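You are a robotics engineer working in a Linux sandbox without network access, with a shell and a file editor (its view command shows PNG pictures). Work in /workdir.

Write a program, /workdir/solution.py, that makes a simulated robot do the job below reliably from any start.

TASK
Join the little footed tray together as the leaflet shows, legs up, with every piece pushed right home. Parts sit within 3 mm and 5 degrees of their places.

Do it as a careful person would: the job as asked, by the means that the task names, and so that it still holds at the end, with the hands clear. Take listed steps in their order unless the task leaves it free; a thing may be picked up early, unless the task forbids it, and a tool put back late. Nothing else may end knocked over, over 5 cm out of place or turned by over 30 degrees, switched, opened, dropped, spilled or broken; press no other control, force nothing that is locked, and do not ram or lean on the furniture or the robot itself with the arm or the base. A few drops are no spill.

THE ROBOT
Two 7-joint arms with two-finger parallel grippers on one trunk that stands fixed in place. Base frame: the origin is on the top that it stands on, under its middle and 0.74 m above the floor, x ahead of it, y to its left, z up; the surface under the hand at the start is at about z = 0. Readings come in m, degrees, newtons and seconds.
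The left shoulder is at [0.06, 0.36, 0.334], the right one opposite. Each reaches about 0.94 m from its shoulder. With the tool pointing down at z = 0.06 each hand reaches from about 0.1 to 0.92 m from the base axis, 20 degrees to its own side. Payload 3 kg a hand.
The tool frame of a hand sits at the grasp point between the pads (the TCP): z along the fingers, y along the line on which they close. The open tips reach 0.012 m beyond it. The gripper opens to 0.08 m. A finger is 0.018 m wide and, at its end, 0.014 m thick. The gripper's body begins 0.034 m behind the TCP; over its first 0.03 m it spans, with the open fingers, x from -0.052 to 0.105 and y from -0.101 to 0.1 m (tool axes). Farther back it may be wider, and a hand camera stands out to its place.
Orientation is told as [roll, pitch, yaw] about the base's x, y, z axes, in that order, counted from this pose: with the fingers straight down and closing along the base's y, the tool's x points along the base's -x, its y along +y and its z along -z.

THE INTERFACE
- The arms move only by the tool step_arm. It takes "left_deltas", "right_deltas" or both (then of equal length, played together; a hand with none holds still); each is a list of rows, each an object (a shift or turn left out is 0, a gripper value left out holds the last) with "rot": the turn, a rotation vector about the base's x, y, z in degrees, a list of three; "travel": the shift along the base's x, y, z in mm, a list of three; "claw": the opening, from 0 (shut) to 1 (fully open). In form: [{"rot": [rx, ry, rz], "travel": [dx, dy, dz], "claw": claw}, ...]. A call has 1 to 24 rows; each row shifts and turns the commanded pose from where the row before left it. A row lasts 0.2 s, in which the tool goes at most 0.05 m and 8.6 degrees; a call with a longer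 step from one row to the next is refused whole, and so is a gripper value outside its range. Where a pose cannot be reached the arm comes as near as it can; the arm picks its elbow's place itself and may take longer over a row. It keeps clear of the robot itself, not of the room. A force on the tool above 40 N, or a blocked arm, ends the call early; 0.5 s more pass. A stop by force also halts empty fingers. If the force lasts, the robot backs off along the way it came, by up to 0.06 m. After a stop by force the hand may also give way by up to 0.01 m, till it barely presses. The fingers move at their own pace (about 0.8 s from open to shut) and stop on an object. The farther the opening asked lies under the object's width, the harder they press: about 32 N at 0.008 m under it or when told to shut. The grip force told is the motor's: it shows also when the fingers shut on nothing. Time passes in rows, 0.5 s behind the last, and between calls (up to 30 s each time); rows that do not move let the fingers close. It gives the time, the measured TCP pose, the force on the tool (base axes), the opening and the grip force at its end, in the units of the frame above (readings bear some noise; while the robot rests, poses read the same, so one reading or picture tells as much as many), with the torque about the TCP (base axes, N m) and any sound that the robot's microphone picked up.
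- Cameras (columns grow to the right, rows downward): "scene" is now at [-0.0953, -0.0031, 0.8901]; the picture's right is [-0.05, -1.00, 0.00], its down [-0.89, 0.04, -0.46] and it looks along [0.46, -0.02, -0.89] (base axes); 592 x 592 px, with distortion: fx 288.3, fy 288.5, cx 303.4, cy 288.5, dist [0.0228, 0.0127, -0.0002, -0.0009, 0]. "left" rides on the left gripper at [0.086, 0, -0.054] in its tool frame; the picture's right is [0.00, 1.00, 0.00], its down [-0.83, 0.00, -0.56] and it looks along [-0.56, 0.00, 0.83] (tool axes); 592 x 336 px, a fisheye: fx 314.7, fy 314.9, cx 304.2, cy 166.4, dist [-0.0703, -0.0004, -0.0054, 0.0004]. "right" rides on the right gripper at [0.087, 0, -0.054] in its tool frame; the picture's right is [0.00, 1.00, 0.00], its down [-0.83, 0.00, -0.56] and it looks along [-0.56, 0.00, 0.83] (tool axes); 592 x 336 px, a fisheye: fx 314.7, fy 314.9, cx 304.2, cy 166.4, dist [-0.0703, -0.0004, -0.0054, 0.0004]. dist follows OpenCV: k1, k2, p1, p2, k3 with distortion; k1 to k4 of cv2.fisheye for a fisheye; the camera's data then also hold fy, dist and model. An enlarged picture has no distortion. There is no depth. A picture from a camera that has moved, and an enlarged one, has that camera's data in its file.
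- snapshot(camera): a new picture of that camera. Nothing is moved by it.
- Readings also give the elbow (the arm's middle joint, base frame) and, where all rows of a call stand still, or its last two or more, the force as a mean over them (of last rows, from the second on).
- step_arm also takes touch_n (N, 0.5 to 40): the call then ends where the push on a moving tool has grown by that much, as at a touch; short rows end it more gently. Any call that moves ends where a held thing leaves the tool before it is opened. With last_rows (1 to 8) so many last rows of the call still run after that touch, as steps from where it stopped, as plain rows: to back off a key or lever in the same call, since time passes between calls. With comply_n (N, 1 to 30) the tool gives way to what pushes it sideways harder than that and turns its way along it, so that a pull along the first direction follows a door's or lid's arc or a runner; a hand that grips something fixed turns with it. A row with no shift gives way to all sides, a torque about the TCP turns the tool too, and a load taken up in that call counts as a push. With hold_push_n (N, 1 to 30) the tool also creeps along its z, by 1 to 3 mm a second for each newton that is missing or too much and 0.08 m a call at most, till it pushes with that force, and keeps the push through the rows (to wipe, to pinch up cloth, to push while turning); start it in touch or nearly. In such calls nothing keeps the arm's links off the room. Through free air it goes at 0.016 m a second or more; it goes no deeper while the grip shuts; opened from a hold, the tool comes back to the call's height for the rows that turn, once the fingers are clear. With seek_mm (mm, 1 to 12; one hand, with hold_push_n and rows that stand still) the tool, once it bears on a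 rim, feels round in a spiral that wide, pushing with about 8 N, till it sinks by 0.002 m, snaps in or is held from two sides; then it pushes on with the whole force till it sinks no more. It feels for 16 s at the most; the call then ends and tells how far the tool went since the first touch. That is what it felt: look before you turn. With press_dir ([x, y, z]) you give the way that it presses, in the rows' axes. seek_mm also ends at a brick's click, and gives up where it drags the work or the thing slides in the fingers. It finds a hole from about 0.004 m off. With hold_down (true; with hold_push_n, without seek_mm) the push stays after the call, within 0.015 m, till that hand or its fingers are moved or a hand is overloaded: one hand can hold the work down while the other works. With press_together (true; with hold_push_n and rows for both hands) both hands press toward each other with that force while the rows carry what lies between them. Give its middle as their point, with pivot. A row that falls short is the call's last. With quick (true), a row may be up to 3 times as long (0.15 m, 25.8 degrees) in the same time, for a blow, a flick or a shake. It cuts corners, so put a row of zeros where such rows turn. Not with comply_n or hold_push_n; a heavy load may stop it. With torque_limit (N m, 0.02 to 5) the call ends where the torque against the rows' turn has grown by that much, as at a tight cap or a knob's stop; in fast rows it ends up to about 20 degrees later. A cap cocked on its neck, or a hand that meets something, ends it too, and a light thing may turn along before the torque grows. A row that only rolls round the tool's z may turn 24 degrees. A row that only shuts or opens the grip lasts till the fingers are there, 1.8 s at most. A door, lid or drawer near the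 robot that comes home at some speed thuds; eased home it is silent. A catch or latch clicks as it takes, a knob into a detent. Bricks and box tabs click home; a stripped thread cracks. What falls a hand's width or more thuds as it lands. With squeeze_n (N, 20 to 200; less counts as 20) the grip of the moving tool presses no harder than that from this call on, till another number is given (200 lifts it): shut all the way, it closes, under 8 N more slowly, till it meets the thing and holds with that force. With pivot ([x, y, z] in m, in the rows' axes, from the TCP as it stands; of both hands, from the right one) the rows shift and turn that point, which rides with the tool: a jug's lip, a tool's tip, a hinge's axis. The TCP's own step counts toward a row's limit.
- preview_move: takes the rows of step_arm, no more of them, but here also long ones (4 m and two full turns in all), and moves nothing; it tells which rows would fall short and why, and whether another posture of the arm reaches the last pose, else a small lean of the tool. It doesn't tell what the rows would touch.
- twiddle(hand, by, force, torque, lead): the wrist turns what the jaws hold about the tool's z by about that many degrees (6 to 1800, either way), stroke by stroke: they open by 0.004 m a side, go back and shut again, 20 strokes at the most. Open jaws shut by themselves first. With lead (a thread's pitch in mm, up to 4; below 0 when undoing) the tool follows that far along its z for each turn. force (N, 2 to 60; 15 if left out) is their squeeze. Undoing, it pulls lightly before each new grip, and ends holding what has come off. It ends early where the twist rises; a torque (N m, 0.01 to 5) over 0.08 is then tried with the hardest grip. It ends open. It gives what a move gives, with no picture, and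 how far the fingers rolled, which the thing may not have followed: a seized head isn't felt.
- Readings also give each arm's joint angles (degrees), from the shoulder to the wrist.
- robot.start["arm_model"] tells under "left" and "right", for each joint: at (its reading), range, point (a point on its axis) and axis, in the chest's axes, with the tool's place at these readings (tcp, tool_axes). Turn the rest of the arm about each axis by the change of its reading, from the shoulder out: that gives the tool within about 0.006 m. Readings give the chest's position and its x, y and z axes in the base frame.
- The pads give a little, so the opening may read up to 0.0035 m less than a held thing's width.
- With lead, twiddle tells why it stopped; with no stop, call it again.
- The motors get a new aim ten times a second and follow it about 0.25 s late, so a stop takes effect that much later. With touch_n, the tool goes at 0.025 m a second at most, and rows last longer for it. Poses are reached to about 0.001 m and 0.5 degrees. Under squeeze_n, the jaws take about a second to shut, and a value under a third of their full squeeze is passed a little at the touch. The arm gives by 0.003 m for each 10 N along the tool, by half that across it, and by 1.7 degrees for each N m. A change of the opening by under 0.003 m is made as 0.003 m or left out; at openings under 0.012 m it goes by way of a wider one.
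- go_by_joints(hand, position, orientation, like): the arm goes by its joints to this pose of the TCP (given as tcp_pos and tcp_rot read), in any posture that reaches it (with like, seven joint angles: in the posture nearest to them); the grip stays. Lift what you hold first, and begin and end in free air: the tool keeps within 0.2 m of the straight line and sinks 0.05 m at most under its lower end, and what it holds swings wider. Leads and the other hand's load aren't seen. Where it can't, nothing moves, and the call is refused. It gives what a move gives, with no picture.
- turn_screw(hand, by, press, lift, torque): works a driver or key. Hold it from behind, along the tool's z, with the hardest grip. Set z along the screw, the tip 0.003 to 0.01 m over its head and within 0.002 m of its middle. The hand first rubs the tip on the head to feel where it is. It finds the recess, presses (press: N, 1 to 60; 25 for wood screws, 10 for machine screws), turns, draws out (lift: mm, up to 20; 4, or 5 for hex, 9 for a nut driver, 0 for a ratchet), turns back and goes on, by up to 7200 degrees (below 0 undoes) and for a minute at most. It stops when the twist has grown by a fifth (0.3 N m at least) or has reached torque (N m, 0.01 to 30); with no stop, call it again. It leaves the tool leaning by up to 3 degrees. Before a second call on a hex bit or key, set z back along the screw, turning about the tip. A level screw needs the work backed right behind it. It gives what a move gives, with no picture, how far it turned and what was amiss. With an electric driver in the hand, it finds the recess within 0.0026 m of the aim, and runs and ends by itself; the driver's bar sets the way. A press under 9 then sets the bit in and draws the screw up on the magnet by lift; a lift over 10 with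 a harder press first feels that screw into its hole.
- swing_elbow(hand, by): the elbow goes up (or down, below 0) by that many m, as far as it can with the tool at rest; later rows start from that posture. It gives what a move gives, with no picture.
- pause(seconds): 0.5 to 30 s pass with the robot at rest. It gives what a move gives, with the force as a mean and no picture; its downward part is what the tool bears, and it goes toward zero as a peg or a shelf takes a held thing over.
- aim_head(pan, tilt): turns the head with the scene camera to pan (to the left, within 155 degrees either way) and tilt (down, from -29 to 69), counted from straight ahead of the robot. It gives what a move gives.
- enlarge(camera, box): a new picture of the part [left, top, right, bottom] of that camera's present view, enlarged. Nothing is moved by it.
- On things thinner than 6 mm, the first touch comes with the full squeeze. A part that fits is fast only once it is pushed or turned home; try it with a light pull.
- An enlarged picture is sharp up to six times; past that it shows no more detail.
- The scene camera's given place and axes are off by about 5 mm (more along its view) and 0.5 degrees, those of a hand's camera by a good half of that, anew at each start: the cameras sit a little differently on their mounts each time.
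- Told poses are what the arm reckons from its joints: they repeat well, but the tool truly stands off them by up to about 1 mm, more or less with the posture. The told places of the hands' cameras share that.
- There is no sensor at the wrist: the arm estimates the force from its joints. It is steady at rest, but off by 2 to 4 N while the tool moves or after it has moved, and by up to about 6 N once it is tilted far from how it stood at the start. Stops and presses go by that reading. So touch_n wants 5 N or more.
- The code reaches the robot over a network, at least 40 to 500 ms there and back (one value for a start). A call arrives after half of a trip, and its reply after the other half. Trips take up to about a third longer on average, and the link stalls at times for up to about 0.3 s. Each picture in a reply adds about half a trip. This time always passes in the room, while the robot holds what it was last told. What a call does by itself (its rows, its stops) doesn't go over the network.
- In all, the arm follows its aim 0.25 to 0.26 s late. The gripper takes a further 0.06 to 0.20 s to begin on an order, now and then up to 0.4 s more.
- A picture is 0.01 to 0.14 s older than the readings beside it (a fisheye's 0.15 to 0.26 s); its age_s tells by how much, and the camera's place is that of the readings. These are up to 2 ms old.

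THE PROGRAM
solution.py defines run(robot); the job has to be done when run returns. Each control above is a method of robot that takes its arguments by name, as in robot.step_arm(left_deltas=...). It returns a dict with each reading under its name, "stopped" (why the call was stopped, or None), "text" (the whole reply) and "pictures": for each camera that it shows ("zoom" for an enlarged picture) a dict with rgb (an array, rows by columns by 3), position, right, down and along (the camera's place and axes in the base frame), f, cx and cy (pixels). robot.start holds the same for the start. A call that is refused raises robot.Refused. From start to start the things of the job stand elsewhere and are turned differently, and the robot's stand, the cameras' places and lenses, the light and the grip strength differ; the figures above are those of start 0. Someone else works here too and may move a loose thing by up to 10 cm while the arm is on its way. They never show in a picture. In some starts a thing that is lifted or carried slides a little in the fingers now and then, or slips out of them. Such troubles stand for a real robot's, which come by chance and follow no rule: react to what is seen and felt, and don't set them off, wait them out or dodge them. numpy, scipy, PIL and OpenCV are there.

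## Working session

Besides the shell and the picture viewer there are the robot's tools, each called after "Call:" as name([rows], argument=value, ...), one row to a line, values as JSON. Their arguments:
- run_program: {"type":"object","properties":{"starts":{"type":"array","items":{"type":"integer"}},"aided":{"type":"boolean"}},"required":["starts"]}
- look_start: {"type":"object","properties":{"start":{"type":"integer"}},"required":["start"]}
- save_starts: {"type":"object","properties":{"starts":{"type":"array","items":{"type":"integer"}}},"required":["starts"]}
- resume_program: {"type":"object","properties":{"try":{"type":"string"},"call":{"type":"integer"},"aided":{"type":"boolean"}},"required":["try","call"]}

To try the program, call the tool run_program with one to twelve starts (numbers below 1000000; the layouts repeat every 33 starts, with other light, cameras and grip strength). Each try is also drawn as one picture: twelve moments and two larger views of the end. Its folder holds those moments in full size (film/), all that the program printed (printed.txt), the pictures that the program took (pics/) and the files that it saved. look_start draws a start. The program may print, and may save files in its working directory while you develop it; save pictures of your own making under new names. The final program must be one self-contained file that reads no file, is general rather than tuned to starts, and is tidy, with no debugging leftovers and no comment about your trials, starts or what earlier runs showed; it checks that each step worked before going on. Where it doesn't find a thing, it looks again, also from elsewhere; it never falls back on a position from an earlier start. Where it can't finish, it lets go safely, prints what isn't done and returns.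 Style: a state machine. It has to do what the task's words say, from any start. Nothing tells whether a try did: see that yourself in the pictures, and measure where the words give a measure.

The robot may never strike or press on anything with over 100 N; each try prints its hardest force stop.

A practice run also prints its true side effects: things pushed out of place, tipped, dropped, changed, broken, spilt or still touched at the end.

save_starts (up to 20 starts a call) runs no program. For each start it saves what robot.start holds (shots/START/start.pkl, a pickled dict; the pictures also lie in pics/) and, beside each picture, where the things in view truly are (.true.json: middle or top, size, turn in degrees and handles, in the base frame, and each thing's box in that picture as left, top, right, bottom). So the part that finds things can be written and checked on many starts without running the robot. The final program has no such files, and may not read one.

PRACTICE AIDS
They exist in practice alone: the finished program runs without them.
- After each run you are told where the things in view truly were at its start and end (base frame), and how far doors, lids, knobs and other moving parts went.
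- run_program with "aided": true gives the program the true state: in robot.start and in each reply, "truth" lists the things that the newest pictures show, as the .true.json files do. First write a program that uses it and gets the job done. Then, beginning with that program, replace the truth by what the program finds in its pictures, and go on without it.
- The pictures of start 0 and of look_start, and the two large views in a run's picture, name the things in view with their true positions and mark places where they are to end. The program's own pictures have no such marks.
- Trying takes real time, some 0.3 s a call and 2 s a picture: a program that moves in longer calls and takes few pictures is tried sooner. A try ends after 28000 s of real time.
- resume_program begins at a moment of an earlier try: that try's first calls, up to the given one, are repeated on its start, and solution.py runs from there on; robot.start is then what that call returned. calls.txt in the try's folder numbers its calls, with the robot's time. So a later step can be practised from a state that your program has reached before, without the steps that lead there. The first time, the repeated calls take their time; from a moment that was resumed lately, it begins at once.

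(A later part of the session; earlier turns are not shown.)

```bash
cd /workdir && ls && wc -l src/*.py && cat build.sh && cat src/a_geometry.py src/b_kinds.py
```

```text
build.sh
collect.py
exp.py
m1.py
m2.py
m3.py
m4.py
m5.py
m6.py
m7.py
pics
runs
shots
solution.py
src
src_v1
src_v2
src_v3
start0
t1.py
t10.py
t11.py
t12.py
t13.py
t14.py
t15.py
t16.py
t17.py
t2.py
t3.py
t4.py
t5.py
t6.py
t7.py
t8.py
t9.py
tools
view
   284 src/a_geometry.py
    98 src/b_kinds.py
   290 src/c_vision.py
   140 src/d_hunt.py
   247 src/e_arm.py
   372 src/f_plan.py
   479 src/g_states.py
    84 src/z_dev.py
  1994 total
#!/bin/bash
# build.sh [dev|final] [extra.py]
cd /workdir
if [ "$1" = final ]; then cat src/[a-y]_*.py > solution.py; else cat src/[a-y]_*.py src/z_dev.py $2 > solution.py; fi
python -c "import solution" && wc -l solution.py
"""Joins the little footed tray, legs up, in the order of its leaflet.

Lengths are in millimetres, angles in degrees and poses are 4x4 matrices in the base frame.
Every thing has a block model whose edges are fitted to the pictures; the same models keep the
hands clear. A state machine (class Assembler) takes the pieces one by one from look to check.
"""
import itertools
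from collections import Counter, namedtuple
from contextlib import suppress
from functools import lru_cache

import cv2
import numpy as np
from numpy.linalg import inv as inverse
from scipy import ndimage
from scipy.optimize import linear_sum_assignment
from scipy.spatial import Delaunay
from scipy.spatial.transform import Rotation

# ---------------------------------------------------------------------------------------------
# Geometry
# ---------------------------------------------------------------------------------------------

X, Y, Z = np.eye(3)


def unit(vectors):
    return vectors / np.maximum(np.linalg.norm(vectors, axis=-1, keepdims=True), 1e-9)


def pose(position=(0, 0, 0), axes=np.eye(3)):
    result = np.eye(4)
    result[:3, :3], result[:3, 3] = axes, position
    return result


def shift(x=0.0, y=0.0, z=0.0):
    return pose((x, y, z))


def motion(twist):
    """The pose for a shift (first three numbers) and a rotation vector (last three)."""
    return pose(twist[:3], Rotation.from_rotvec(twist[3:], degrees=True).as_matrix())


def turn(axis, angle):
    return motion(np.r_[0, 0, 0, np.asarray(axis) * angle])


def transform(frame, points):
    return points @ frame[:3, :3].T + frame[:3, 3]


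def difference(start, end):
    """Shift and rotation vector, in base axes, that lead from one pose to the other."""
    rotation = Rotation.from_matrix(end[:3, :3] @ start[:3, :3].T)
    return np.r_[end[:3, 3] - start[:3, 3], rotation.as_rotvec(degrees=True)]


def displaced(frame, twist):
    """The pose after a shift and a rotation about its own origin, both in base axes."""
    return pose(frame[:3, 3] + twist[:3], motion(twist)[:3, :3] @ frame[:3, :3])


def apart(first, second):
    """Distance and angle between two poses."""
    return np.linalg.norm(difference(first, second).reshape(2, 3), axis=1)


def angle_between(first, second):
    return np.degrees(np.arccos(np.clip(unit(first) @ unit(second), -1, 1)))


def swing(start, end):
    """The shortest rotation that takes one direction to the other."""
    return turn(unit(np.cross(start, end)), angle_between(start, end))


def heading(vector):
    return np.degrees(np.arctan2(vector[1], vector[0]))


def wrapped(angle, middle=0.0):
    return (angle - middle + 180) % 360 - 180 + middle


def levelled(frame):
    """The pose that stands flat on the table below the given one."""
    return shift(*frame[:2, 3]) @ turn(Z, heading(frame[:3, 0]))


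def ramp(value, low, high):
    return np.clip((value - low) / (high - low), 0, 1)


# ---------------------------------------------------------------------------------------------
# Block models
# ---------------------------------------------------------------------------------------------

PLAIN, VAGUE, RED = 0.0, 0.5, 1.0  # how red a surface looks; the pieces are lacquered red


def block(length, width, bottom, top, x=0.0, y=0.0, tone=RED):
    return [x - length / 2, y - width / 2, bottom, x + length / 2, y + width / 2, top, tone]


def loop(corners):
    return list(zip(corners, corners[1:] + corners[:1]))


def rim(box, z):
    x0, y0, _, x1, y1 = box[:5]
    return loop([(x0, y0, z), (x1, y0, z), (x1, y1, z), (x0, y1, z)])


def wireframe(box):
    bottom, top = rim(box, box[2]), rim(box, box[5])
    return bottom + top + [(low[0], high[0]) for low, high in zip(bottom, top)]


class Shape:
    """Axis-parallel blocks, and points along the lines that show as edges in a picture."""

    def __init__(self, blocks, lines=(), slack=1.0):
        self.blocks = np.array(blocks, float)
        self.low, self.high, self.tones = self.blocks[:, :3], self.blocks[:, 3:6], self.blocks[:, 6]
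        self.bounds = self.low.min(0), self.high.max(0)
        self.middle = np.mean(self.bounds, 0)
        self.corners = np.array(list(itertools.product(*np.transpose(self.bounds))))
        self.lines = np.array(lines, float).reshape(-1, 2, 3)
        self.slack = slack  # how deep a line may lie within the blocks
        points, tangents = [], []
        for start, end in self.lines:
            count = int(np.clip(np.sqrt(np.linalg.norm(end - start)) * 1.5, 2, 22))
            points += [start + (end - start) * (k + 1) / (count + 1) for k in range(count)]
            tangents += [unit(end - start)] * count
        self.points, self.tangents = np.reshape(points, (-1, 3)), np.reshape(tangents, (-1, 3))


class Thing:
    def __init__(self, name, shape, where):
        self.name, self.shape, self.pose = name, shape, where

    @property
    def middle(self):
        return transform(self.pose, self.shape.middle)


def move_together(things, where):
    """Puts the first thing at a pose; the others keep their places on it."""
    change = where @ inverse(things[0].pose)
    for thing in things:
        thing.pose = change @ thing.pose


def merged(things):
    """One shape, in the first thing's frame, for things that stand square to each other."""
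    blocks, lines = [], []
    for thing in things:
        shape, where = thing.shape, inverse(things[0].pose) @ thing.pose
        ends = transform(where, shape.low), transform(where, shape.high)
        blocks.append(np.c_[np.minimum(*ends), np.maximum(*ends), shape.tones])
        lines.append(transform(where, shape.lines))
    return Shape(np.concatenate(blocks), np.concatenate(lines), slack=2.0)


def entry_depths(origin, rays, low, high):
    """Where each ray enters each block; infinite where it misses."""
    steps = 1 / np.where(np.abs(rays) < 1e-9, 1e-9, rays)
    near, far = 0.0, np.inf
    for axis in range(3):
        first = steps[:, axis, None] * (low[:, axis] - origin[axis])
        second = steps[:, axis, None] * (high[:, axis] - origin[axis])
        near = np.maximum(near, np.minimum(first, second))
        far = np.minimum(far, np.maximum(first, second))
    return np.where(near < far, near, np.inf)


def cast(origin, rays, things):
    """Depth and tone of what each ray meets first."""
    depth, tone = np.full(len(rays), np.inf), np.full(len(rays), PLAIN)
    for thing in things:
        shape = thing.shape
        start, local = transform(inverse(thing.pose), origin), rays @ thing.pose[:3, :3]
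        outer = entry_depths(start, local, shape.bounds[0][None], shape.bounds[1][None])[:, 0]
        index = np.flatnonzero(outer < depth)
        depths = entry_depths(start, local[index], shape.low, shape.high)
        nearer = depths.min(1) < depth[index]
        depth[index[nearer]] = depths.min(1)[nearer]
        tone[index[nearer]] = shape.tones[depths.argmin(1)[nearer]]
    return depth, tone


def clearance(shape, poses, things):
    """The least room between a shape, at any of the poses, and the things (separating axes)."""
    least = 100.0
    for thing in things:
        local = inverse(thing.pose) @ np.reshape(poses, (-1, 4, 4))
        corners = shape.corners @ local[:, :3, :3].transpose(0, 2, 1) + local[:, None, :3, 3]
        low, high = thing.shape.bounds
        local = local[np.maximum(corners.min(1) - high, low - corners.max(1)).max(1) < least]
        if not len(local):
            continue
        own = local[:, :3, :3].transpose(0, 2, 1)
        fixed = np.broadcast_to(np.eye(3), own.shape)
        crossed = unit(np.cross(own[:, :, None], fixed[:, None])).reshape(-1, 9, 3)
        axes = np.concatenate([own, fixed, crossed], 1).transpose(0, 2, 1)
        middles = (shape.low + shape.high) / 2 @ own + local[:, None, :3, 3]
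        radii = (shape.high - shape.low) / 2 @ np.abs(own @ axes)
        other_middles = (thing.shape.low + thing.shape.high) / 2 @ axes
        other_radii = (thing.shape.high - thing.shape.low) / 2 @ np.abs(axes)
        gaps = np.abs((middles @ axes)[:, :, None] - other_middles[:, None])
        gaps -= radii[:, :, None] + other_radii[:, None]
        usable = np.linalg.norm(axes, axis=1)[:, None, None] > 0.5
        least = min(least, np.where(usable, gaps, -np.inf).max(3).min())
    return least


# ---------------------------------------------------------------------------------------------
# The tray, its boards and its leaflet. A shape's origin is the middle of its underside.
# ---------------------------------------------------------------------------------------------

APRON_PROFILE = ((0, .12, .2, .31, .4, .49, .6, .75, .85, 1),
                 (33.3, 31.4, 29.2, 32.1, 33.4, 32.7, 30.6, 36.2, 38.5, 39.9))


def panel_shape():
    plate = block(269.7, 203.6, 0, 20)
    holes = [block(12.5, 12.5, 19, 20.05, x, y, VAGUE) for x in (-103, 103) for y in (-70, 70)]
    holes += [block(159.6, 8, 19, 20.05, 0, y, VAGUE) for y in (-70, 70)]
    holes += [block(8, 93.8, 19, 20.05, x, 0, VAGUE) for x in (-103, 103)]
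    return Shape([plate] + holes, [line for box in [plate] + holes for line in rim(box, 20)])


def apron_shape(length):
    half = [(share * length / 2, height) for share, height in zip(*APRON_PROFILE)]
    top = [(-x, height) for x, height in half[:0:-1]] + half
    tongue = block(length - 24, 8, 0, 8, tone=PLAIN)
    blocks = [block(x1 - x0, 8, 8, (z0 + z1) / 2, (x0 + x1) / 2)
              for (x0, z0), (x1, z1) in zip(top, top[1:])]
    lines = rim(tongue, 0)
    for y in (-4, 4):
        lines += loop([(-length / 2, y, 8.8)] + [(x, y, z) for x, z in top] + [(length / 2, y, 8.8)])
        lines += [((x, y, 0), (x, y, 8)) for x in (tongue[0], tongue[3])]
    for x in (-length / 2, length / 2):
        for z in (8.8, half[-1][1]):
            lines += [((x, -4, z), (x, 0, z)), ((x, 0, z), (x, 4, z))] * 2
    return Shape(blocks + [tongue], lines, slack=3.0)


def leg_shape():
    blocks = [block(12, 12, 0, 8, tone=PLAIN), block(21.2, 21.2, 8.6, 62.5), block(16, 16, 62.5, 106.8),
              block(10, 10, 106.8, 119.6, tone=PLAIN)]
    return Shape(blocks, [line for box in blocks for line in wireframe(box)])


def bar_shape(length, width, height, hole, spacing):
    bar = block(length, width, 0, height)
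    holes = [block(hole, hole, -0.05, height + 0.05, x, 0, VAGUE) for x in (-spacing, spacing)]
    rims = [line for box in holes for z in (0, height) for line in rim(box, z)]
    return Shape([bar] + holes, wireframe(bar) + rims)


def board_shape():
    plate = block(269.7, 284.2, 0, 7.6, tone=PLAIN)
    rests = ((8, 22, 16, 50, 116), (10, 37, 16, 71, 55), (26, 26, 18, 100, -2),
             (12, 22, 17, 50, -55), (12, 22, 17, 30, -112))
    blocks = [block(length, width, 8, top, side * x, y, PLAIN)
              for length, width, top, x, y in rests for side in (-1, 1)]
    return Shape([plate] + blocks, rim(plate, 7.6))


def leaflet_shape():
    plate = block(420, 193, 0, 4, tone=VAGUE)
    steps = np.linspace((-96.5, 2), (55, 263), 33)
    sheet = [[-210, y0 + 1, z0, 210, y1 + 3, z1, VAGUE] for (y0, z0), (y1, z1) in zip(steps, steps[1:])]
    edges = loop([(-210, -96.5, 2), (210, -96.5, 2), (210, 55, 263), (-210, 55, 263)])
    edges += [((-210, 96.5, 4), (210, 96.5, 4))] + [((x, -20, 4), (x, 96.5, 4)) for x in (-210, 210)]
    edges += [((x, 90, 4), (x, 50, 130)) for x in (-126, 126)]
    return Shape([plate] + sheet, edges, slack=400.0)


PANEL, BOARD, LEAFLET = panel_shape(), board_shape(), leaflet_shape()
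TRAY_SPACE = Shape([block(262, 196, 20, 140)])

# A hold: the axis that the fingers close along, the point between them, the width there, and a
# cost. Long pieces are best held off their middle, so that the hand's camera sees their near end.
Hold = namedtuple('Hold', 'axis point width cost')


class Kind:
    """One sort of piece: its shape, its places on the panel and how it may be held."""

    def __init__(self, name, shape, places, symmetries, holds, entry, shelf=(), long_axis=X):
        self.name, self.shape, self.places, self.symmetries = name, shape, places, symmetries
        self.holds = holds
        self.entry = entry  # how far above its place it first meets the joint
        self.bite = 0.62 * entry  # from this height down, the joint guides it
        self.shelf = shelf  # where such pieces are laid out on a board
        self.long_axis = long_axis


def row_of_holds(axis, height, width, offsets):
    return [Hold(axis, np.array([side * x, 0, height]), width, 0.15 * rank + (x > 60))
            for rank, x in enumerate(offsets) for side in (-1, 1)]


def apron_holds(length, offsets):
    return row_of_holds(Y, 24.0, 8, offsets) + row_of_holds(Z, 16.5, 33, [0.2 * length])


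def bar_holds(width, height, offsets):
    return row_of_holds(Y, height / 2, width, offsets) + row_of_holds(Z, height / 2, height, offsets)


HALF_TURNS = [np.eye(4), turn(Z, 180)]
QUARTER_TURNS = [turn(Z, angle) for angle in (0, 90, 180, 270)]
CROSSWISE = turn(Z, 90)


def either_way_up(height):
    return HALF_TURNS + [spin @ shift(z=height) @ turn(X, 180) for spin in HALF_TURNS]


LONG_APRON = Kind('long apron', apron_shape(182.7), [shift(0, y, 12) for y in (-70, 70)], HALF_TURNS,
                  apron_holds(183, (14, 36, 72)), 8, [shift(0, -55, 8)])
SHORT_APRON = Kind('short apron', apron_shape(116.7), [shift(x, 0, 12) @ CROSSWISE for x in (-103, 103)],
                   HALF_TURNS, apron_holds(117, (2, 24, 36)), 8, [shift(0, -112, 8)])
LEG = Kind('leg', leg_shape(), [shift(x, y, 12) for x in (-103, 103) for y in (-70, 70)], QUARTER_TURNS,
           [Hold(axis, np.array([0, 0, z]), width, cost) for axis in (X, Y)
            for z, width, cost in ((95.0, 16, 0), (80.0, 16, 0.3), (40.0, 22, 0.5))],
           8, [shift(x, -2, 10) for x in (-100, 100)], long_axis=Z)
STRETCHER = Kind('stretcher', bar_shape(237.6, 26.7, 10.5, 17, 103), [shift(0, y, 75.6) for y in (-70, 70)],
                 either_way_up(10.5), bar_holds(26.7, 10.5, (40, 50, 60, 2, 85, 107)), 57, [shift(0, 55, 16.4)])
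RUNNER = Kind('foot runner', bar_shape(189.6, 21.9, 13.8, 10.6, 70),
              [shift(x, 0, 120.3) @ CROSSWISE for x in (-103, 103)],
              either_way_up(13.8), bar_holds(21.9, 13.8, (4, 18, 32, 46, 82)), 13)
LEAFLET_ORDER = (LONG_APRON, SHORT_APRON, LEG, STRETCHER, RUNNER)
RUNNER_REST = shift(0, 116, 16)  # a runner may have rolled off it
LOADED_BOARD = merged([Thing('board', BOARD, np.eye(4))]
                      + [Thing(kind.name, kind.shape, where) for kind in LEAFLET_ORDER for where in kind.shelf])


class Piece(Thing):
    def __init__(self, kind, where, lost=False):
        super().__init__(kind.name, kind.shape, where)
        self.kind, self.lost = kind, lost
        self.place = None  # its number among the kind's places, once it is joined
        self.failures = 0


# ---------------------------------------------------------------------------------------------
# The robot's own body
# ---------------------------------------------------------------------------------------------

FULL_OPENING = 80.0
FINGER_TIP = 12.0
TOOL_DOWN = pose(axes=np.diag([-1.0, 1.0, -1.0]))
HAND_CAMERA = np.array([86.0, 0.0, -54.0])
HAND_CAMERA_AXIS = np.array([-0.563, 0.0, 0.827])

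PALM = Shape([block(46, 202, -105, -34, tone=VAGUE), block(64, 64, -110, -88, tone=VAGUE),
              block(90, 90, -200, -106, tone=VAGUE), block(66, 160, -146, -106, 55, tone=VAGUE),
              block(36, 28, -81, -43, 93, tone=VAGUE), block(62, 16, -98, -63, 53, tone=VAGUE),
              block(32, 36, -79, -40, -38, tone=VAGUE)])
WRIST_CENTRE = np.array([88.0, 0.0, -207.0])
WRIST = Shape([block(200, 160, -290, -145, 55, tone=VAGUE), block(55, 130, -330, -190, 177, tone=VAGUE),
               block(55, 130, -380, -240, 232, tone=VAGUE)])  # its x points to the shoulder


@lru_cache(maxsize=None)
def fingers_shape(gap):
    return Shape([block(18, thickness, top, bottom, 0, side * (gap + thickness) / 2, PLAIN)
                  for thickness, top, bottom in ((14, -12, FINGER_TIP), (21, -22, -12), (27, -34, -22))
                  for side in (-1, 1)])


TABLE = Thing('table', Shape([block(4000, 4000, -100, 0, tone=PLAIN)]), np.eye(4))
ARM_BASES = [(60, -360), (60, 360)]
TRUNK = Thing('trunk', Shape([block(130, 130, 0, 420, tone=VAGUE)]
                             + [block(230, 190, 0, 140, x - 40, y, VAGUE) for x, y in ARM_BASES]
                             + [block(150, 150, 140, 420, x, y, VAGUE) for x, y in ARM_BASES]), np.eye(4))
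```

```bash
cd /workdir && cat src/e_arm.py
```

```text
# ---------------------------------------------------------------------------------------------
# The arms and cameras
# ---------------------------------------------------------------------------------------------

MAX_ROWS = 24
FAST, CARRY, GUARDED = 42.0, 30.0, 12.0  # mm for each row
PARK_HEIGHT = 420.0
PARK_JOINTS = [-58, -17, 0, 128, 0, 70, 0]  # the posture there with the elbow upright
MAX_SWIVEL = 40.0
STICTION = np.array([0.55, 0.55, 0.55, 0.35, 0.35, 0.35])  # how far a free tool may rest off its aim


class Trouble(Exception):
    """A step did not work out."""


def lean(tools):
    """How far the tools point away from straight down."""
    return np.degrees(np.arccos(np.clip(-tools[..., 2, 2], -1, 1)))


def limb(start, end, thickness):
    length = np.linalg.norm(end - start)
    return Thing('arm', Shape([block(thickness, thickness, -50, length + 50, tone=VAGUE)]),
                 shift(*start) @ swing(Z, end - start))


def line_between(start, end, step):
    """Poses along the straight way, at most a step and 8 degrees apart."""
    distance, angle = apart(start, end)
    count = int(max(distance / step, angle / 8)) + 1
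    return [displaced(start, difference(start, end) * (k + 1) / count) for k in range(count)]


def rows_through(start, poses):
    steps = [difference(first, second) for first, second in zip([start] + poses, poses)]
    return [{'travel': step[:3].tolist(), 'rot': step[3:].tolist()} for step in steps]


class Arm:
    def __init__(self, rig, side):
        start = rig.robot.start
        self.rig, self.side, self.sign = rig, side, 1 if side == 'left' else -1
        self.shoulder = np.add(start['chest position'], start['arm_model'][side]['point'][0]) * 1000
        self.mount_error = np.zeros(6)
        self.held = self.hold = self.grip = None  # the piece in the fingers, how, and its pose in the tool frame
        self.read(start)
        self.aim = self.pose
        self.camera = (inverse(self.pose) @ camera_pose(start['pictures'][side]))[:3, 3]
        self.home = self.from_polar([430, 58 * self.sign, PARK_HEIGHT, 0, 0, 0])

    def read(self, reply):
        axes = Rotation.from_euler('xyz', reply[f'{self.side}_tcp_rot'], degrees=True).as_matrix()
        self.pose = pose(np.array(reply[f'{self.side}_tcp_pos']) * 1000, axes) @ TOOL_DOWN
        self.elbow = np.array(reply[f'{self.side}_elbow']) * 1000
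        self.gap = reply[f'{self.side}_finger_gap'] * 1000
        self.swivel = abs(reply[f'{self.side}_joint angles'][2])  # of the elbow, out of its upright plane
        if self.held:
            self.held.pose = self.pose @ self.grip

    def note_grip(self):
        self.grip = inverse(self.pose) @ self.held.pose

    @property
    def empty(self):
        return self.gap < 4.0

    @property
    def askew(self):
        """Whether the held piece is wedged between the fingers by its edges."""
        return self.gap > self.hold.width + 1.0

    @property
    def parked(self):
        return (apart(self.pose, self.home) < 5).all()

    # What the arm can reach, and the room it takes.

    def wrist_frames(self, tools):
        """The tool frames turned about their z so that x points to the shoulder."""
        frames = np.array(tools)
        frames[..., :3, 1] = unit(np.cross(frames[..., :3, 2], self.shoulder - frames[..., :3, 3]))
        frames[..., :3, 0] = np.cross(frames[..., :3, 1], frames[..., :3, 2])
        return frames

    def strain(self, tools):
        """0 for a comfortable tool pose; about 1 where the arm comes to its limits."""
        tools = np.asarray(tools)
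        wrists = self.wrist_frames(tools)
        stretch = np.linalg.norm((wrists @ np.r_[WRIST_CENTRE, 1])[..., :3] - self.shoulder, axis=-1)
        cosine, sine = ((tools[..., :3, 0] * wrists[..., :3, axis]).sum(-1) for axis in (0, 1))
        twist = wrapped(45 * self.sign - heading((cosine, sine)))
        nearness = np.linalg.norm(tools[..., :2, 3] - self.shoulder[:2], axis=-1)
        excess = [(stretch - 600) / 105, (340 - stretch) / 120, (np.abs(twist) - 120) / 38,
                  np.abs(twist) / 450, (380 - nearness) / 170, lean(tools) / 100]
        return (np.maximum(excess, 0) ** 2).sum(0)

    def room(self, tools, things):
        """The least room around the hand and the wrist at the tool poses; the wrist minds the trunk itself."""
        foreign = [thing for thing in things if thing is not TRUNK]
        return min(clearance(PALM, tools, things), clearance(WRIST, self.wrist_frames(tools), foreign))

    def fingers(self):
        return Thing('fingers', fingers_shape(round(self.gap)), self.pose)

    def body(self):
        wrist = self.wrist_frames(self.pose)
        return [self.fingers(), Thing('palm', PALM, self.pose), Thing('wrist', WRIST, wrist),
                limb(self.shoulder, self.elbow, 140),
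                limb(self.elbow, transform(wrist, WRIST_CENTRE), 130)]

    # Ways. Long ones go round the shoulder, which keeps the last joint within its range.

    def polar(self, tool):
        """Radius, bearing and height of the tool, its lean (two numbers) and its twist."""
        offset = tool[:3, 3] - self.shoulder
        local = turn(Z, -heading(offset)) @ tool @ TOOL_DOWN
        tilt = swing(Z, local[:3, 2])
        twist = wrapped(heading(tilt[:3, :3].T @ local[:3, 0]), -45 * self.sign)
        return np.r_[np.linalg.norm(offset[:2]), heading(offset), tool[2, 3], difference(np.eye(4), tilt)[3:5], twist]

    def from_polar(self, values):
        radius, bearing, height, lean_x, lean_y, twist = values
        return (shift(*self.shoulder[:2]) @ turn(Z, bearing) @ shift(radius, 0, height)
                @ motion(np.array([0, 0, 0, lean_x, lean_y, 0])) @ turn(Z, twist) @ TOOL_DOWN)

    def way(self, start, stops, step):
        poses = []
        for end in stops:
            if (apart(start, end) < (170, 15)).all():
                poses += line_between(start, end, step)
            else:
                first, last = self.polar(start), self.polar(end)
                change = last - first
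                length = np.linalg.norm([change[0], np.radians(change[1]) * max(first[0], last[0]), change[2]])
                angle = abs(change[1] + change[5]) + np.linalg.norm(change[3:5])
                for share in np.linspace(0, 1, int(max(length / step, angle / 7.8)) + 2)[1:]:
                    poses += line_between(poses[-1] if poses else start, self.from_polar(first + change * share), 49)
            start = end
        return poses

    def reaches(self, stops):
        """Asks the robot whether the arm can go through these poses from where it stands."""
        ways = [self.way(start, [end], FAST) for start, end in zip([self.aim] + stops, stops)]
        stride = max(5, sum(map(len, ways)) // (MAX_ROWS - len(stops)) + 1)
        poses = [tool for way in ways for tool in way[::-stride][::-1]]
        try:
            reply = self.rig.robot.preview_move(**{f'{self.side}_deltas': rows_through(self.aim, poses)})
        except self.rig.robot.Refused:
            return False
        return 'fall short' not in reply['text']

    # Moving.

    def play(self, poses, opening=None, pressing=False, **options):
        """Sends the tool through the poses; gives the reason if it was stopped, else None."""
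        for first in range(0, len(poses), MAX_ROWS):
            part, start = poses[first:first + MAX_ROWS], self.aim
            rows = rows_through(start, part)
            if opening is not None:
                rows[0]['claw'] = float(np.clip(opening / FULL_OPENING, 0, 1))
            stopped = self.rig.call('step_arm', **{f'{self.side}_deltas': rows}, **options)['stopped']
            self.aim = part[-1]
            if stopped:
                self.aim = min(line_between(start, part[-1], 0.2), key=lambda p: apart(p, self.pose).sum())
            if stopped or not pressing:
                self.aim = displaced(self.pose, np.clip(difference(self.pose, self.aim), -STICTION, STICTION))
            if stopped:
                return stopped
        return None

    def go(self, stops, opening=None, step=None):
        """A move through free air that ends at rest."""
        for _ in range(2):
            poses = self.way(self.aim, stops, step or (CARRY if self.held else FAST))
            stopped = self.play(poses + poses[-1:] * 2, opening)
            if stopped:
                raise Trouble(f'the {self.side} arm was stopped: {stopped}')
            if (apart(self.pose, stops[-1]) < (2.0, 1.2)).all():
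                return
            stops = stops[-1:]
        raise Trouble(f'the {self.side} arm fell short')

    def feel(self, goal, step=GUARDED, force=8.0, opening=None):
        """A slow straight move that ends at a touch; tells whether it was stopped."""
        return self.play(line_between(self.aim, goal, step), opening, touch_n=force) is not None

    def set_opening(self, opening):
        self.play([self.aim] * 2, opening)

    def straighten(self):
        """Puts the elbow of the parked arm upright; over many moves it wanders to one side."""
        angles = Rotation.from_matrix((self.home @ TOOL_DOWN)[:3, :3]).as_euler('xyz', degrees=True)
        self.rig.call('go_by_joints', hand=self.side, position=(self.home[:3, 3] / 1000).tolist(),
                      orientation=angles.tolist(), like=PARK_JOINTS)
        self.aim = self.pose


class Rig:
    """The robot's controls, with both arms' readings kept up to date."""

    def __init__(self, robot):
        self.robot = robot
        self.arms = [Arm(self, side) for side in ('left', 'right')]
        self.scene_error = np.zeros(6)
        self.lenses = dict(robot.start['pictures'])
        self.scene_pose = camera_pose(self.lenses['scene'])

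    def call(self, control, **arguments):
        try:
            reply = getattr(self.robot, control)(**arguments)
        except self.robot.Refused as refusal:
            raise Trouble(f'{control} was refused: {refusal}') from refusal
        if 'left_tcp_pos' in reply:
            for arm in self.arms:
                arm.read(reply)
        return reply

    def other(self, arm):
        return self.arms[arm is self.arms[0]]

    def picture(self, camera, box=None):
        if box is None:
            return self.call('snapshot', camera=camera)['pictures'][camera]
        return self.call('enlarge', camera=camera, box=[int(n) for n in box])['pictures']['zoom']

    def hand_view(self, arm):
        """The enlarged middle of a hand camera's picture, once the arm is at rest."""
        height, width = self.lenses[arm.side]['rgb'].shape[:2]
        box = [(width - height) / 2, 0, (width + height) / 2, height]
        self.call('pause', seconds=0.5)
        view = View(self.picture(arm.side, box), arm.mount_error, [arm.fingers(), TRUNK] + self.other(arm).body())
        view.told[:3, 3] = transform(arm.pose, arm.camera)  # keeps the camera rigid with the tool's reading
        return view

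    def scene_view(self, point=None, radius=200.0):
        """The scene camera's whole picture, or the part around a point."""
        box, lens = None, self.lenses['scene']
        if point is not None:
            local, size = transform(inverse(self.scene_pose), point), lens['rgb'].shape[0]
            half = np.clip(lens['f'] * radius / local[2], size / 12, size / 2)
            middle = np.clip(local[:2] / local[2] * lens['f'] + (lens['cx'], lens['cy']), half, size - half)
            box = np.r_[middle - half, middle + half]
        return View(self.picture('scene', box), self.scene_error,
                    [TRUNK] + [part for arm in self.arms for part in arm.body()])
```

```bash
cd /workdir && cat src/f_plan.py
```

```text
# ---------------------------------------------------------------------------------------------
# Planning: which hand takes which piece, how, and where to
# ---------------------------------------------------------------------------------------------

MAX_STRAIN = 3.0  # beyond it, the robot is not even asked whether it reaches a pose
SAFE_HEIGHT = 155.0  # of the tool: its fingers are then above every piece, wherever it stands
PALM_ROOM, FINGER_ROOM, TRAVEL_ROOM = 4.0, 1.2, 18.0
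LOAD_ROOM = 30.0  # round a carried piece, which may slide in the fingers
HOME = 1.8  # how far above its place a piece may seem to be and still count as right home

Grasp = namedtuple('Grasp', 'cost tool hold opening')
Seat = namedtuple('Seat', 'place goal')  # the goal is the piece's pose in the panel's frame
Job = namedtuple('Job', 'arm piece grasp target place', defaults=(None, None))  # the target is a tool pose
Handover = namedtuple('Handover', 'where grasp')  # the piece's pose in the air; the taker's grasp there
CELL = 5.0
GRID = np.stack(np.meshgrid(np.arange(0, 1000, CELL), np.arange(-900, 900, CELL), indexing='ij'), -1)
DICE = np.random.default_rng(0)


def up_to(count, items):
    return itertools.islice(items, count)


def raised(frame, height):
    return shift(z=max(height - frame[2, 3], 0)) @ frame


def stand_off(tool):
    """Where the hand stops to look before it goes in along its own axis."""
    return tool @ shift(z=-np.clip((SAFE_HEIGHT - tool[2, 3]) / max(-tool[2, 2], 0.3), 70, 170))


def grasps(kind, where):
    """Ways to take a piece at this pose from above, whether or not there is room for them."""
    found = []
    for hold, sign in itertools.product(kind.holds, (1, -1)):
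        closing = sign * where[:3, :3] @ hold.axis
        slope = abs(90 - angle_between(closing, Z))
        if slope > 50:
            continue
        for ease in (0, 0.35, 0.7, 1) if slope > 4 else (0,):
            across = unit(closing * [1, 1, 1 - ease])
            down = unit(across * across[2] - Z)
            upright = pose(transform(where, hold.point), np.c_[np.cross(across, down), across, down])
            blind = hold.point[0] * (where[:3, 0] @ upright[:3, 0]) < 0
            found += [Grasp(hold.cost + blind + abs(pitch) / 150 + ease * slope / 30,
                            upright @ turn(Y, pitch), hold, hold.width + 20)
                      for pitch in (0, -15, 15, -30, 30, -45, 45, -58, 58)]
    return found


def fitted_in(arm, grasp, piece, obstacles):
    """The grasp as deep and as wide open as there is room for; None if there is none."""
    reach = ((transform(piece.pose, piece.shape.corners) - grasp.tool[:3, 3]) @ grasp.tool[:3, 2]).min()
    near = [thing for thing in obstacles if clearance(fingers_shape(50), grasp.tool, [thing]) < 60]
    for back in np.arange(0, min(FINGER_TIP - 5 - reach, 14) + 0.1, 1.0):
        tool = grasp.tool @ shift(z=-back)
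        if clearance(fingers_shape(grasp.hold.width), tool, near) < FINGER_ROOM:
            continue
        way_in = [tool @ shift(z=-distance) for distance in (0, 15, 35, 60, 100)]
        for spare in (20, 13, 8):
            if clearance(fingers_shape(grasp.hold.width + spare), way_in, near) >= FINGER_ROOM:
                way_out = [shift(z=height) @ tool for height in (30, 70, 130)]
                if min(arm.room(way_in + way_out, obstacles), arm.room(way_in, [piece])) < PALM_ROOM:
                    return None
                return grasp._replace(cost=grasp.cost + (20 - spare) / 40, tool=tool, opening=grasp.hold.width + spare)
    return None


def has_room(arm, tool, width, obstacles):
    """Whether the hand can come down to this pose and open there."""
    way = [shift(z=height) @ tool for height in (0, 20, 45, 80, 130)]
    return (clearance(fingers_shape(round(width) + 14), way, obstacles) >= FINGER_ROOM
            and arm.room(way, obstacles) >= PALM_ROOM)


def lift_strain(arm, tools):
    """The strain at the tool poses and above them, whichever is more."""
    return np.maximum(arm.strain(tools), arm.strain(shift(z=110) @ tools))


def grip_of(job):
    """The piece's pose in the tool's frame, once it is grasped."""
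    return inverse(job.grasp.tool) @ job.piece.pose


def hesitation(piece):
    """A random cost that grows with the failures at a piece, so that other ways get their turn."""
    return piece.failures * DICE.uniform(0.1, 0.5)


def on_grid(values, points):
    """The values of a map over GRID under the points."""
    cells = np.clip(np.round((points[..., :2] - GRID[0, 0]) / CELL).astype(int), 0, np.array(values.shape) - 1)
    return values[cells[..., 0], cells[..., 1]]


def rest_poses(piece, grip, width):
    """A held piece lowered to the ground at the origin: level on its nearest face, or only level lengthwise."""
    length = piece.pose[:3, :3] @ piece.kind.long_axis
    upright = piece.kind is LEG and abs(length[2]) > 0.9
    level = swing(length, length * ([0, 0, 1] if upright else [1, 1, 0])) @ piece.pose
    face = level[:3, np.abs(level[2, :3]).argmax()]
    for where in (swing(face, face * Z) @ level, level):
        corners = transform(where, piece.shape.corners)
        where = shift(*-corners.mean(0)[:2], -corners[:, 2].min()) @ where
        jutting = 2 * FINGER_ROOM - clearance(fingers_shape(round(width) + 14), where @ inverse(grip), [TABLE])
        if jutting < 16:
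            yield shift(z=max(jutting, 0)) @ where


def fingertip_poses(piece):
    """Tool poses that set the shut fingertips on top of a piece, the most central and upright first."""
    frame, length = piece.pose @ lengthwise(piece), np.ptp(piece.shape.corners, axis=0).max()
    for share, pitch, yaw in itertools.product((0, -0.2, 0.2, -0.35, 0.35), (0, -25, 25), range(0, 360, 30)):
        above = transform(frame, share * length * X) + 200 * Z
        top = above - cast(above, -Z[None], [piece])[0][0] * Z
        if np.isfinite(top).all():
            yield shift(*top) @ turn(Z, yaw) @ TOOL_DOWN @ turn(Y, pitch) @ shift(9 * np.sign(pitch), 0, -FINGER_TIP)


def meeting_poses(giver, taker, giver_tool, taker_tool):
    """Poses in the air for a piece with two tools on it (given in its frame), easiest first."""
    wrists = [transform(tool, -200 * Z) for tool in (giver_tool, taker_tool)]
    up = unit(-giver_tool[:3, 2] - taker_tool[:3, 2])
    leftward = unit(np.cross(np.cross(up, (wrists[0] - wrists[1]) * giver.sign), up))
    frame = pose((giver_tool[:3, 3] + taker_tool[:3, 3]) / 2, np.c_[np.cross(leftward, up), leftward, up])
    poses = np.array([shift(x, y, z) @ turn(Z, yaw) @ inverse(frame) for x in (560, 480, 400) for y in (-90, 0, 90)
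                      for z in (230, 330) for yaw in (-25, 0, 25)])
    strains = np.maximum(giver.strain(poses @ giver_tool), taker.strain(poses @ taker_tool))
    return [poses[n] for n in np.argsort(strains + poses[:, 2, 3] / 2000) if strains[n] < 0.8]


def hands_part(giver_tool, giver_gap, taker_tool, taker_gap):
    """Whether two hands on one piece keep clear of each other, also on their ways in and out."""
    for tool, gap, other, other_gap in ((giver_tool, giver_gap, taker_tool, taker_gap),
                                        (taker_tool, taker_gap, giver_tool, giver_gap)):
        way = [tool @ shift(z=-distance) for distance in (0, 20, 45, 80)]
        still = [Thing('palm', PALM, other), Thing('fingers', fingers_shape(round(other_gap)), other)]
        if min(clearance(shape, way, still) for shape in (PALM, fingers_shape(round(gap)))) < 6:
            return False
    return True


class Bench:
    """What is known to be where, and what follows from it for the hands."""

    def __init__(self):
        self.panel, self.boards, self.leaflet, self.pieces = None, [], None, []

    def things(self, *without):
        everything = [self.panel, self.leaflet] + self.boards + [p for p in self.pieces if not p.lost]
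        return [thing for thing in everything if thing and thing not in without]

    def obstacles(self, *without):
        return self.things(*without) + [TRUNK, TABLE]

    def tray(self):
        return [self.panel] + [piece for piece in self.pieces if piece.place is not None]

    def stocked(self, board):
        """The board with the pieces that are still on their stands."""
        return [board] + [piece for piece in self.loose()
                          if any(coincide(piece, piece.pose, board.pose @ where, 4, 8) for where in piece.kind.shelf)]

    def lost(self, kind=None):
        return [piece for piece in self.pieces if piece.lost and kind in (None, piece.kind)]

    def strays(self):
        """The loose pieces that lie on the tray."""
        space = Thing('tray', TRAY_SPACE, self.panel.pose)
        return [piece for piece in self.loose() if clearance(piece.shape, piece.pose, [space]) < 0]

    def loose(self, kind=None):
        return [p for p in self.pieces if p.place is None and not p.lost and kind in (None, p.kind)]

    def seats(self, kind):
        taken = [piece.place for piece in self.pieces if piece.kind is kind]
        return [Seat(place, where @ spin) for place, where in enumerate(kind.places) if place not in taken
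                for spin in kind.symmetries]

    def vacancies(self, kind):
        """The poses of the free places."""
        return [self.panel.pose @ seat.goal for seat in self.seats(kind)[::len(kind.symmetries)]]

    def next_kind(self):
        return next((kind for kind in LEAFLET_ORDER if self.seats(kind)), None)

    def misfit(self, piece):
        """The seat nearest to where the piece is, and how far its worst corner is from there."""
        kind, local = piece.kind, inverse(self.panel.pose) @ piece.pose
        seats = [Seat(place, where @ spin) for place, where in enumerate(kind.places) for spin in kind.symmetries]
        errors = [transform(local, kind.shape.corners) - transform(seat.goal, kind.shape.corners) for seat in seats]
        best = int(np.argmin([np.linalg.norm(error, axis=1).max() for error in errors]))
        return seats[best], errors[best]

    def seat_of(self, piece, height):
        """The seat whose joint the piece is in, with no corner more than that height above home."""
        seat, errors = self.misfit(piece)
        inside = np.linalg.norm(errors[:, :2], axis=1).max() < 5.0 and -3.5 < errors[:, 2].max() < height
        return seat if inside and not piece.lost else None

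    def book(self, piece, height=HOME):
        """Notes whether the piece is joined: that is, whether it sits right home in a place."""
        seat, piece.place = self.seat_of(piece, height), None
        if seat:
            piece.place, piece.pose = seat.place, self.panel.pose @ seat.goal

    def burdens(self, piece):
        """The other loose pieces that are in the way of lifting this one."""
        lifted = [shift(z=height) @ piece.pose for height in (6, 15, 30)]
        return [other for other in self.loose() if other is not piece and clearance(piece.shape, lifted, [other]) < -1.5]

    def blockers(self, arms, piece):
        """The loose pieces that lie on a piece, or without which it could be taken."""
        near = [other for other in self.loose() if other is not piece and clearance(piece.shape, piece.pose, [other]) < 95]
        return self.burdens(piece) or [other for other in near if any(self.takings(arms, [piece], other))]

    def seat_strains(self, arm, kind, grips):
        """The free seats, the tool's pose at each for each grip, and the strain there."""
        seats = self.seats(kind)
        tools = self.panel.pose @ np.array([seat.goal for seat in seats]) @ inverse(grips)[:, None]
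        return seats, tools, lift_strain(arm, tools)

    def placements(self, arm, piece, grip, width, preferred=None):
        """The seats that a piece can be brought to with this grip, with the tool's pose there, best first."""
        seats, (tools,), (strains,) = self.seat_strains(arm, piece.kind, [grip])
        costs = strains + [0.6 * (seat.place != preferred) for seat in seats]
        others = [other for other in self.loose() if other is not piece]
        return ((seats[n], tools[n]) for n in np.argsort(costs)
                if strains[n] < MAX_STRAIN and has_room(arm, tools[n], width, self.obstacles(piece))
                and clearance(piece.shape, [shift(z=z) @ tools[n] @ grip for z in (0, 30, 60)], others) > 2)

    def ranked_jobs(self, arms, pieces):
        """Jobs that take a piece to a place in one go, cheapest first, whether or not there is room."""
        options, table = [], np.full((len(pieces), len(pieces[0].kind.places)), 12.0)
        for (row, piece), arm in itertools.product(enumerate(pieces), arms):
            ways = grasps(piece.kind, piece.pose)
            tools = np.array([grasp.tool for grasp in ways])
            seats, ends, strains = self.seat_strains(arm, piece.kind, inverse(tools) @ piece.pose)
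            at_piece = lift_strain(arm, tools)[:, None]
            costs = strains + at_piece + np.array([[grasp.cost + hesitation(piece)] for grasp in ways])
            costs += np.linalg.norm(ends[..., :3, 3] - tools[:, None, :3, 3], axis=2) / 1000
            costs += np.abs(tools[:, None, :3, 0] - ends[..., :3, 0]).sum(2) / 30 + lean(ends) / 70
            for way, number in np.argwhere(np.maximum(strains, at_piece) < MAX_STRAIN):
                place = seats[number].place
                options.append((costs[way, number], row, place, arm, ways[way]))
                table[row, place] = min(table[row, place], costs[way, number])
        shares = set(zip(*linear_sum_assignment(table ** 2)))
        options.sort(key=lambda option: option[0] + 0.6 * (option[1:3] not in shares))
        jobs = {}
        for _, row, place, arm, grasp in options:
            jobs.setdefault((arm, id(grasp)), Job(arm, pieces[row], grasp, place=place))
        return jobs.values()

    def feasible(self, jobs, *ignored):
        """Those of the jobs that the hand has room for, with their grasps fitted in."""
        for job in jobs:
            grasp = fitted_in(job.arm, job.grasp, job.piece, self.obstacles(job.piece, *ignored))
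            if grasp:
                yield job._replace(grasp=grasp)

    def takings(self, arms, pieces, *ignored):
        """Jobs that just take one of the pieces up, easiest first."""
        options = []
        for arm, piece in itertools.product(arms, pieces):
            ways = grasps(piece.kind, piece.pose)
            strains = lift_strain(arm, np.array([grasp.tool for grasp in ways]))
            options += [(strain + grasp.cost + hesitation(piece), Job(arm, piece, grasp))
                        for strain, grasp in zip(strains, ways) if strain < MAX_STRAIN]
        return self.feasible((job for _, job in sorted(options, key=lambda option: option[0])), *ignored)

    def jobs(self, arms, pieces):
        """Ways to go on with one of the pieces, best first: straight to its seat, by way of the other
        hand, by laying it or its neighbour elsewhere, or by dragging it to where it can be taken."""
        free = [piece for piece in pieces if not self.burdens(piece)]
        due = [piece for piece in free if piece.kind is self.next_kind()]
        for job in self.feasible(self.ranked_jobs(arms, due) if due else []):
            for _, tool in up_to(2, self.placements(job.arm, job.piece, grip_of(job), job.grasp.hold.width, job.place)):
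                yield job._replace(target=tool)
        for job in up_to(40, self.takings(arms, due)):
            taker = arms[job.arm is arms[0]]
            for where, _ in up_to(1, self.handovers(job.arm, taker, job.piece, grip_of(job), job.grasp.hold.width)):
                yield job._replace(target=where @ inverse(grip_of(job)))
        yield from self.clearings(arms, free)
        for piece in pieces:
            yield from self.clearings(arms, [other for other in self.blockers(arms, piece) if not self.burdens(other)])
        for piece in pieces:
            yield from self.draggings(arms, piece)

    def handovers(self, giver, taker, piece, grip, width):
        """Ways to pass a piece to the other hand such that this one can bring it to a seat."""
        ways_up = {round(spin[2, 2]): spin for spin in piece.kind.symmetries}.values()
        ways = [grasp._replace(tool=inverse(spin) @ grasp.tool) for spin in ways_up for grasp in grasps(piece.kind, spin)]
        _, tools, strains = self.seat_strains(taker, piece.kind, inverse([grasp.tool for grasp in ways]))
        costs = (strains + lean(tools) / 70).min(1) + [grasp.cost for grasp in ways]
        for grasp in (ways[n] for n in np.argsort(costs) if strains[n].min() < 1.2):
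            if (not hands_part(inverse(grip), width + 14, grasp.tool, grasp.opening)
                    or clearance(PALM, grasp.tool, [Thing('piece', piece.shape, np.eye(4))]) < PALM_ROOM
                    or not any(self.placements(taker, piece, inverse(grasp.tool), grasp.hold.width))):
                continue
            for meeting in meeting_poses(giver, taker, inverse(grip), grasp.tool)[:12]:
                hands = ((giver, meeting @ inverse(grip)), (taker, meeting @ grasp.tool))
                if all(arm.room([tool, tool @ shift(z=-90)], self.obstacles(piece)) > TRAVEL_ROOM for arm, tool in hands):
                    yield Handover(meeting, grasp._replace(tool=meeting @ grasp.tool))
                    break

    def on_table(self, points):
        """Whether the points are surely over the table: between the things that stand on it."""
        feet = [transform(thing.pose, thing.shape.corners)[:, :2] for thing in self.things(*self.pieces)]
        return Delaunay(np.concatenate(feet + [ARM_BASES])).find_simplex(points[..., :2]) >= 0

    def ground(self, piece):
        """Maps over GRID: the height, the way to the next step or the table's rim, and that to tall things."""
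        eye = 1e5 * Z
        rays = unit(np.c_[GRID.reshape(-1, 2), np.zeros(GRID.size // 2)] - eye)
        heights = (eye[2] + cast(eye, rays, self.obstacles(piece))[0] * rays[:, 2]).reshape(GRID.shape[:2])
        flat = self.on_table(GRID) & (heights < 9) & (ndimage.morphological_gradient(heights, 2) < 1)
        return heights, CELL * ndimage.distance_transform_edt(flat), CELL * ndimage.distance_transform_edt(heights < 45)

    def free_spots(self, arm, piece, grip, width):
        """Tool poses that lay a held piece in the open, on the table or on a board."""
        heights, margins, openness = self.ground(piece)
        points = np.r_[piece.shape.corners, inner_points(piece.shape, 40, DICE)]
        for rest in rest_poses(piece, grip, width):
            spots = np.array([turn(Z, yaw) @ rest for yaw in range(0, 360, 10)])[DICE.integers(36, size=20000)]
            spots[:, :3, 3] += DICE.choice(np.dstack([GRID, heights])[margins > 12], len(spots))
            under = points @ spots[:, :3, :3].transpose(0, 2, 1) + spots[:, None, :3, 3]
            margin, tools = on_grid(margins, under).min(1), spots @ inverse(grip)
            costs = lift_strain(arm, tools) + np.linalg.norm(spots[:, :2, 3] - piece.middle[:2], axis=1) / 900
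            costs -= np.minimum(margin, 35) / 50 + np.minimum(on_grid(openness, under).mean(1), 130) / 100
            for tool in tools[margin > 9][np.argsort(costs[margin > 9])[:250]]:
                if lift_strain(arm, tool) < MAX_STRAIN and has_room(arm, tool, width, self.obstacles(piece)):
                    yield tool

    def clearings(self, arms, pieces):
        """Jobs that lay one of the pieces elsewhere."""
        for job in up_to(10, self.takings(arms, pieces)):
            for tool in up_to(2, self.free_spots(job.arm, job.piece, grip_of(job), job.grasp.hold.width)):
                yield job._replace(target=tool)

    def draggings(self, arms, piece):
        """Jobs that draw a piece along under the shut fingertips, to where it can be taken."""
        obstacles = self.obstacles(piece)
        for distance, bearing in itertools.product((30, 55, 80), DICE.permutation(range(0, 360, 30))):
            move = shift(*turn(Z, bearing)[:3, 0] * distance)
            way = line_between(shift(z=3) @ piece.pose, shift(z=3) @ move @ piece.pose, 10)
            if (clearance(piece.shape, way, obstacles) < 0 or not self.on_table(transform(move, piece.middle))
                    or not any(self.takings(arms, [Piece(piece.kind, move @ piece.pose)], piece))):
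                continue
            for tool, arm in itertools.product(fingertip_poses(piece), arms):
                if all(lift_strain(arm, end) < 1.2 and has_room(arm, end, 0, obstacles) for end in (tool, move @ tool)):
                    yield Job(arm, piece, Grasp(0, tool, None, 0), move @ tool)
                    break

    def viewpoints(self, arm, point, distance, count=3):
        """Tool poses from which the hand's camera sees a point, from directions far apart."""
        found = []
        for yaw in range(0, 360, 15):
            tool = shift(*point) @ turn(Z, yaw) @ TOOL_DOWN @ shift(*-(HAND_CAMERA + distance * HAND_CAMERA_AXIS))
            eye = transform(tool, HAND_CAMERA)
            walls = [thing for thing in (self.leaflet, TRUNK) if thing]
            if (arm.strain(tool) < 0.5 and cast(eye, unit(point - eye)[None], walls)[0][0] > distance
                    and min(arm.room([tool], self.obstacles()),
                            clearance(fingers_shape(80), tool, self.obstacles())) > TRAVEL_ROOM):
                found.append(tool)
        found.sort(key=lambda tool: arm.polar(tool)[5])
        chosen = [found[int(n)] for n in np.unique(np.linspace(0, len(found) - 1, count).round())] if found else []
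        ends = [abs(arm.polar(tool)[5] - arm.polar(arm.aim)[5]) for tool in chosen]
        return chosen[::-1] if chosen and ends[-1] < ends[0] else chosen
```

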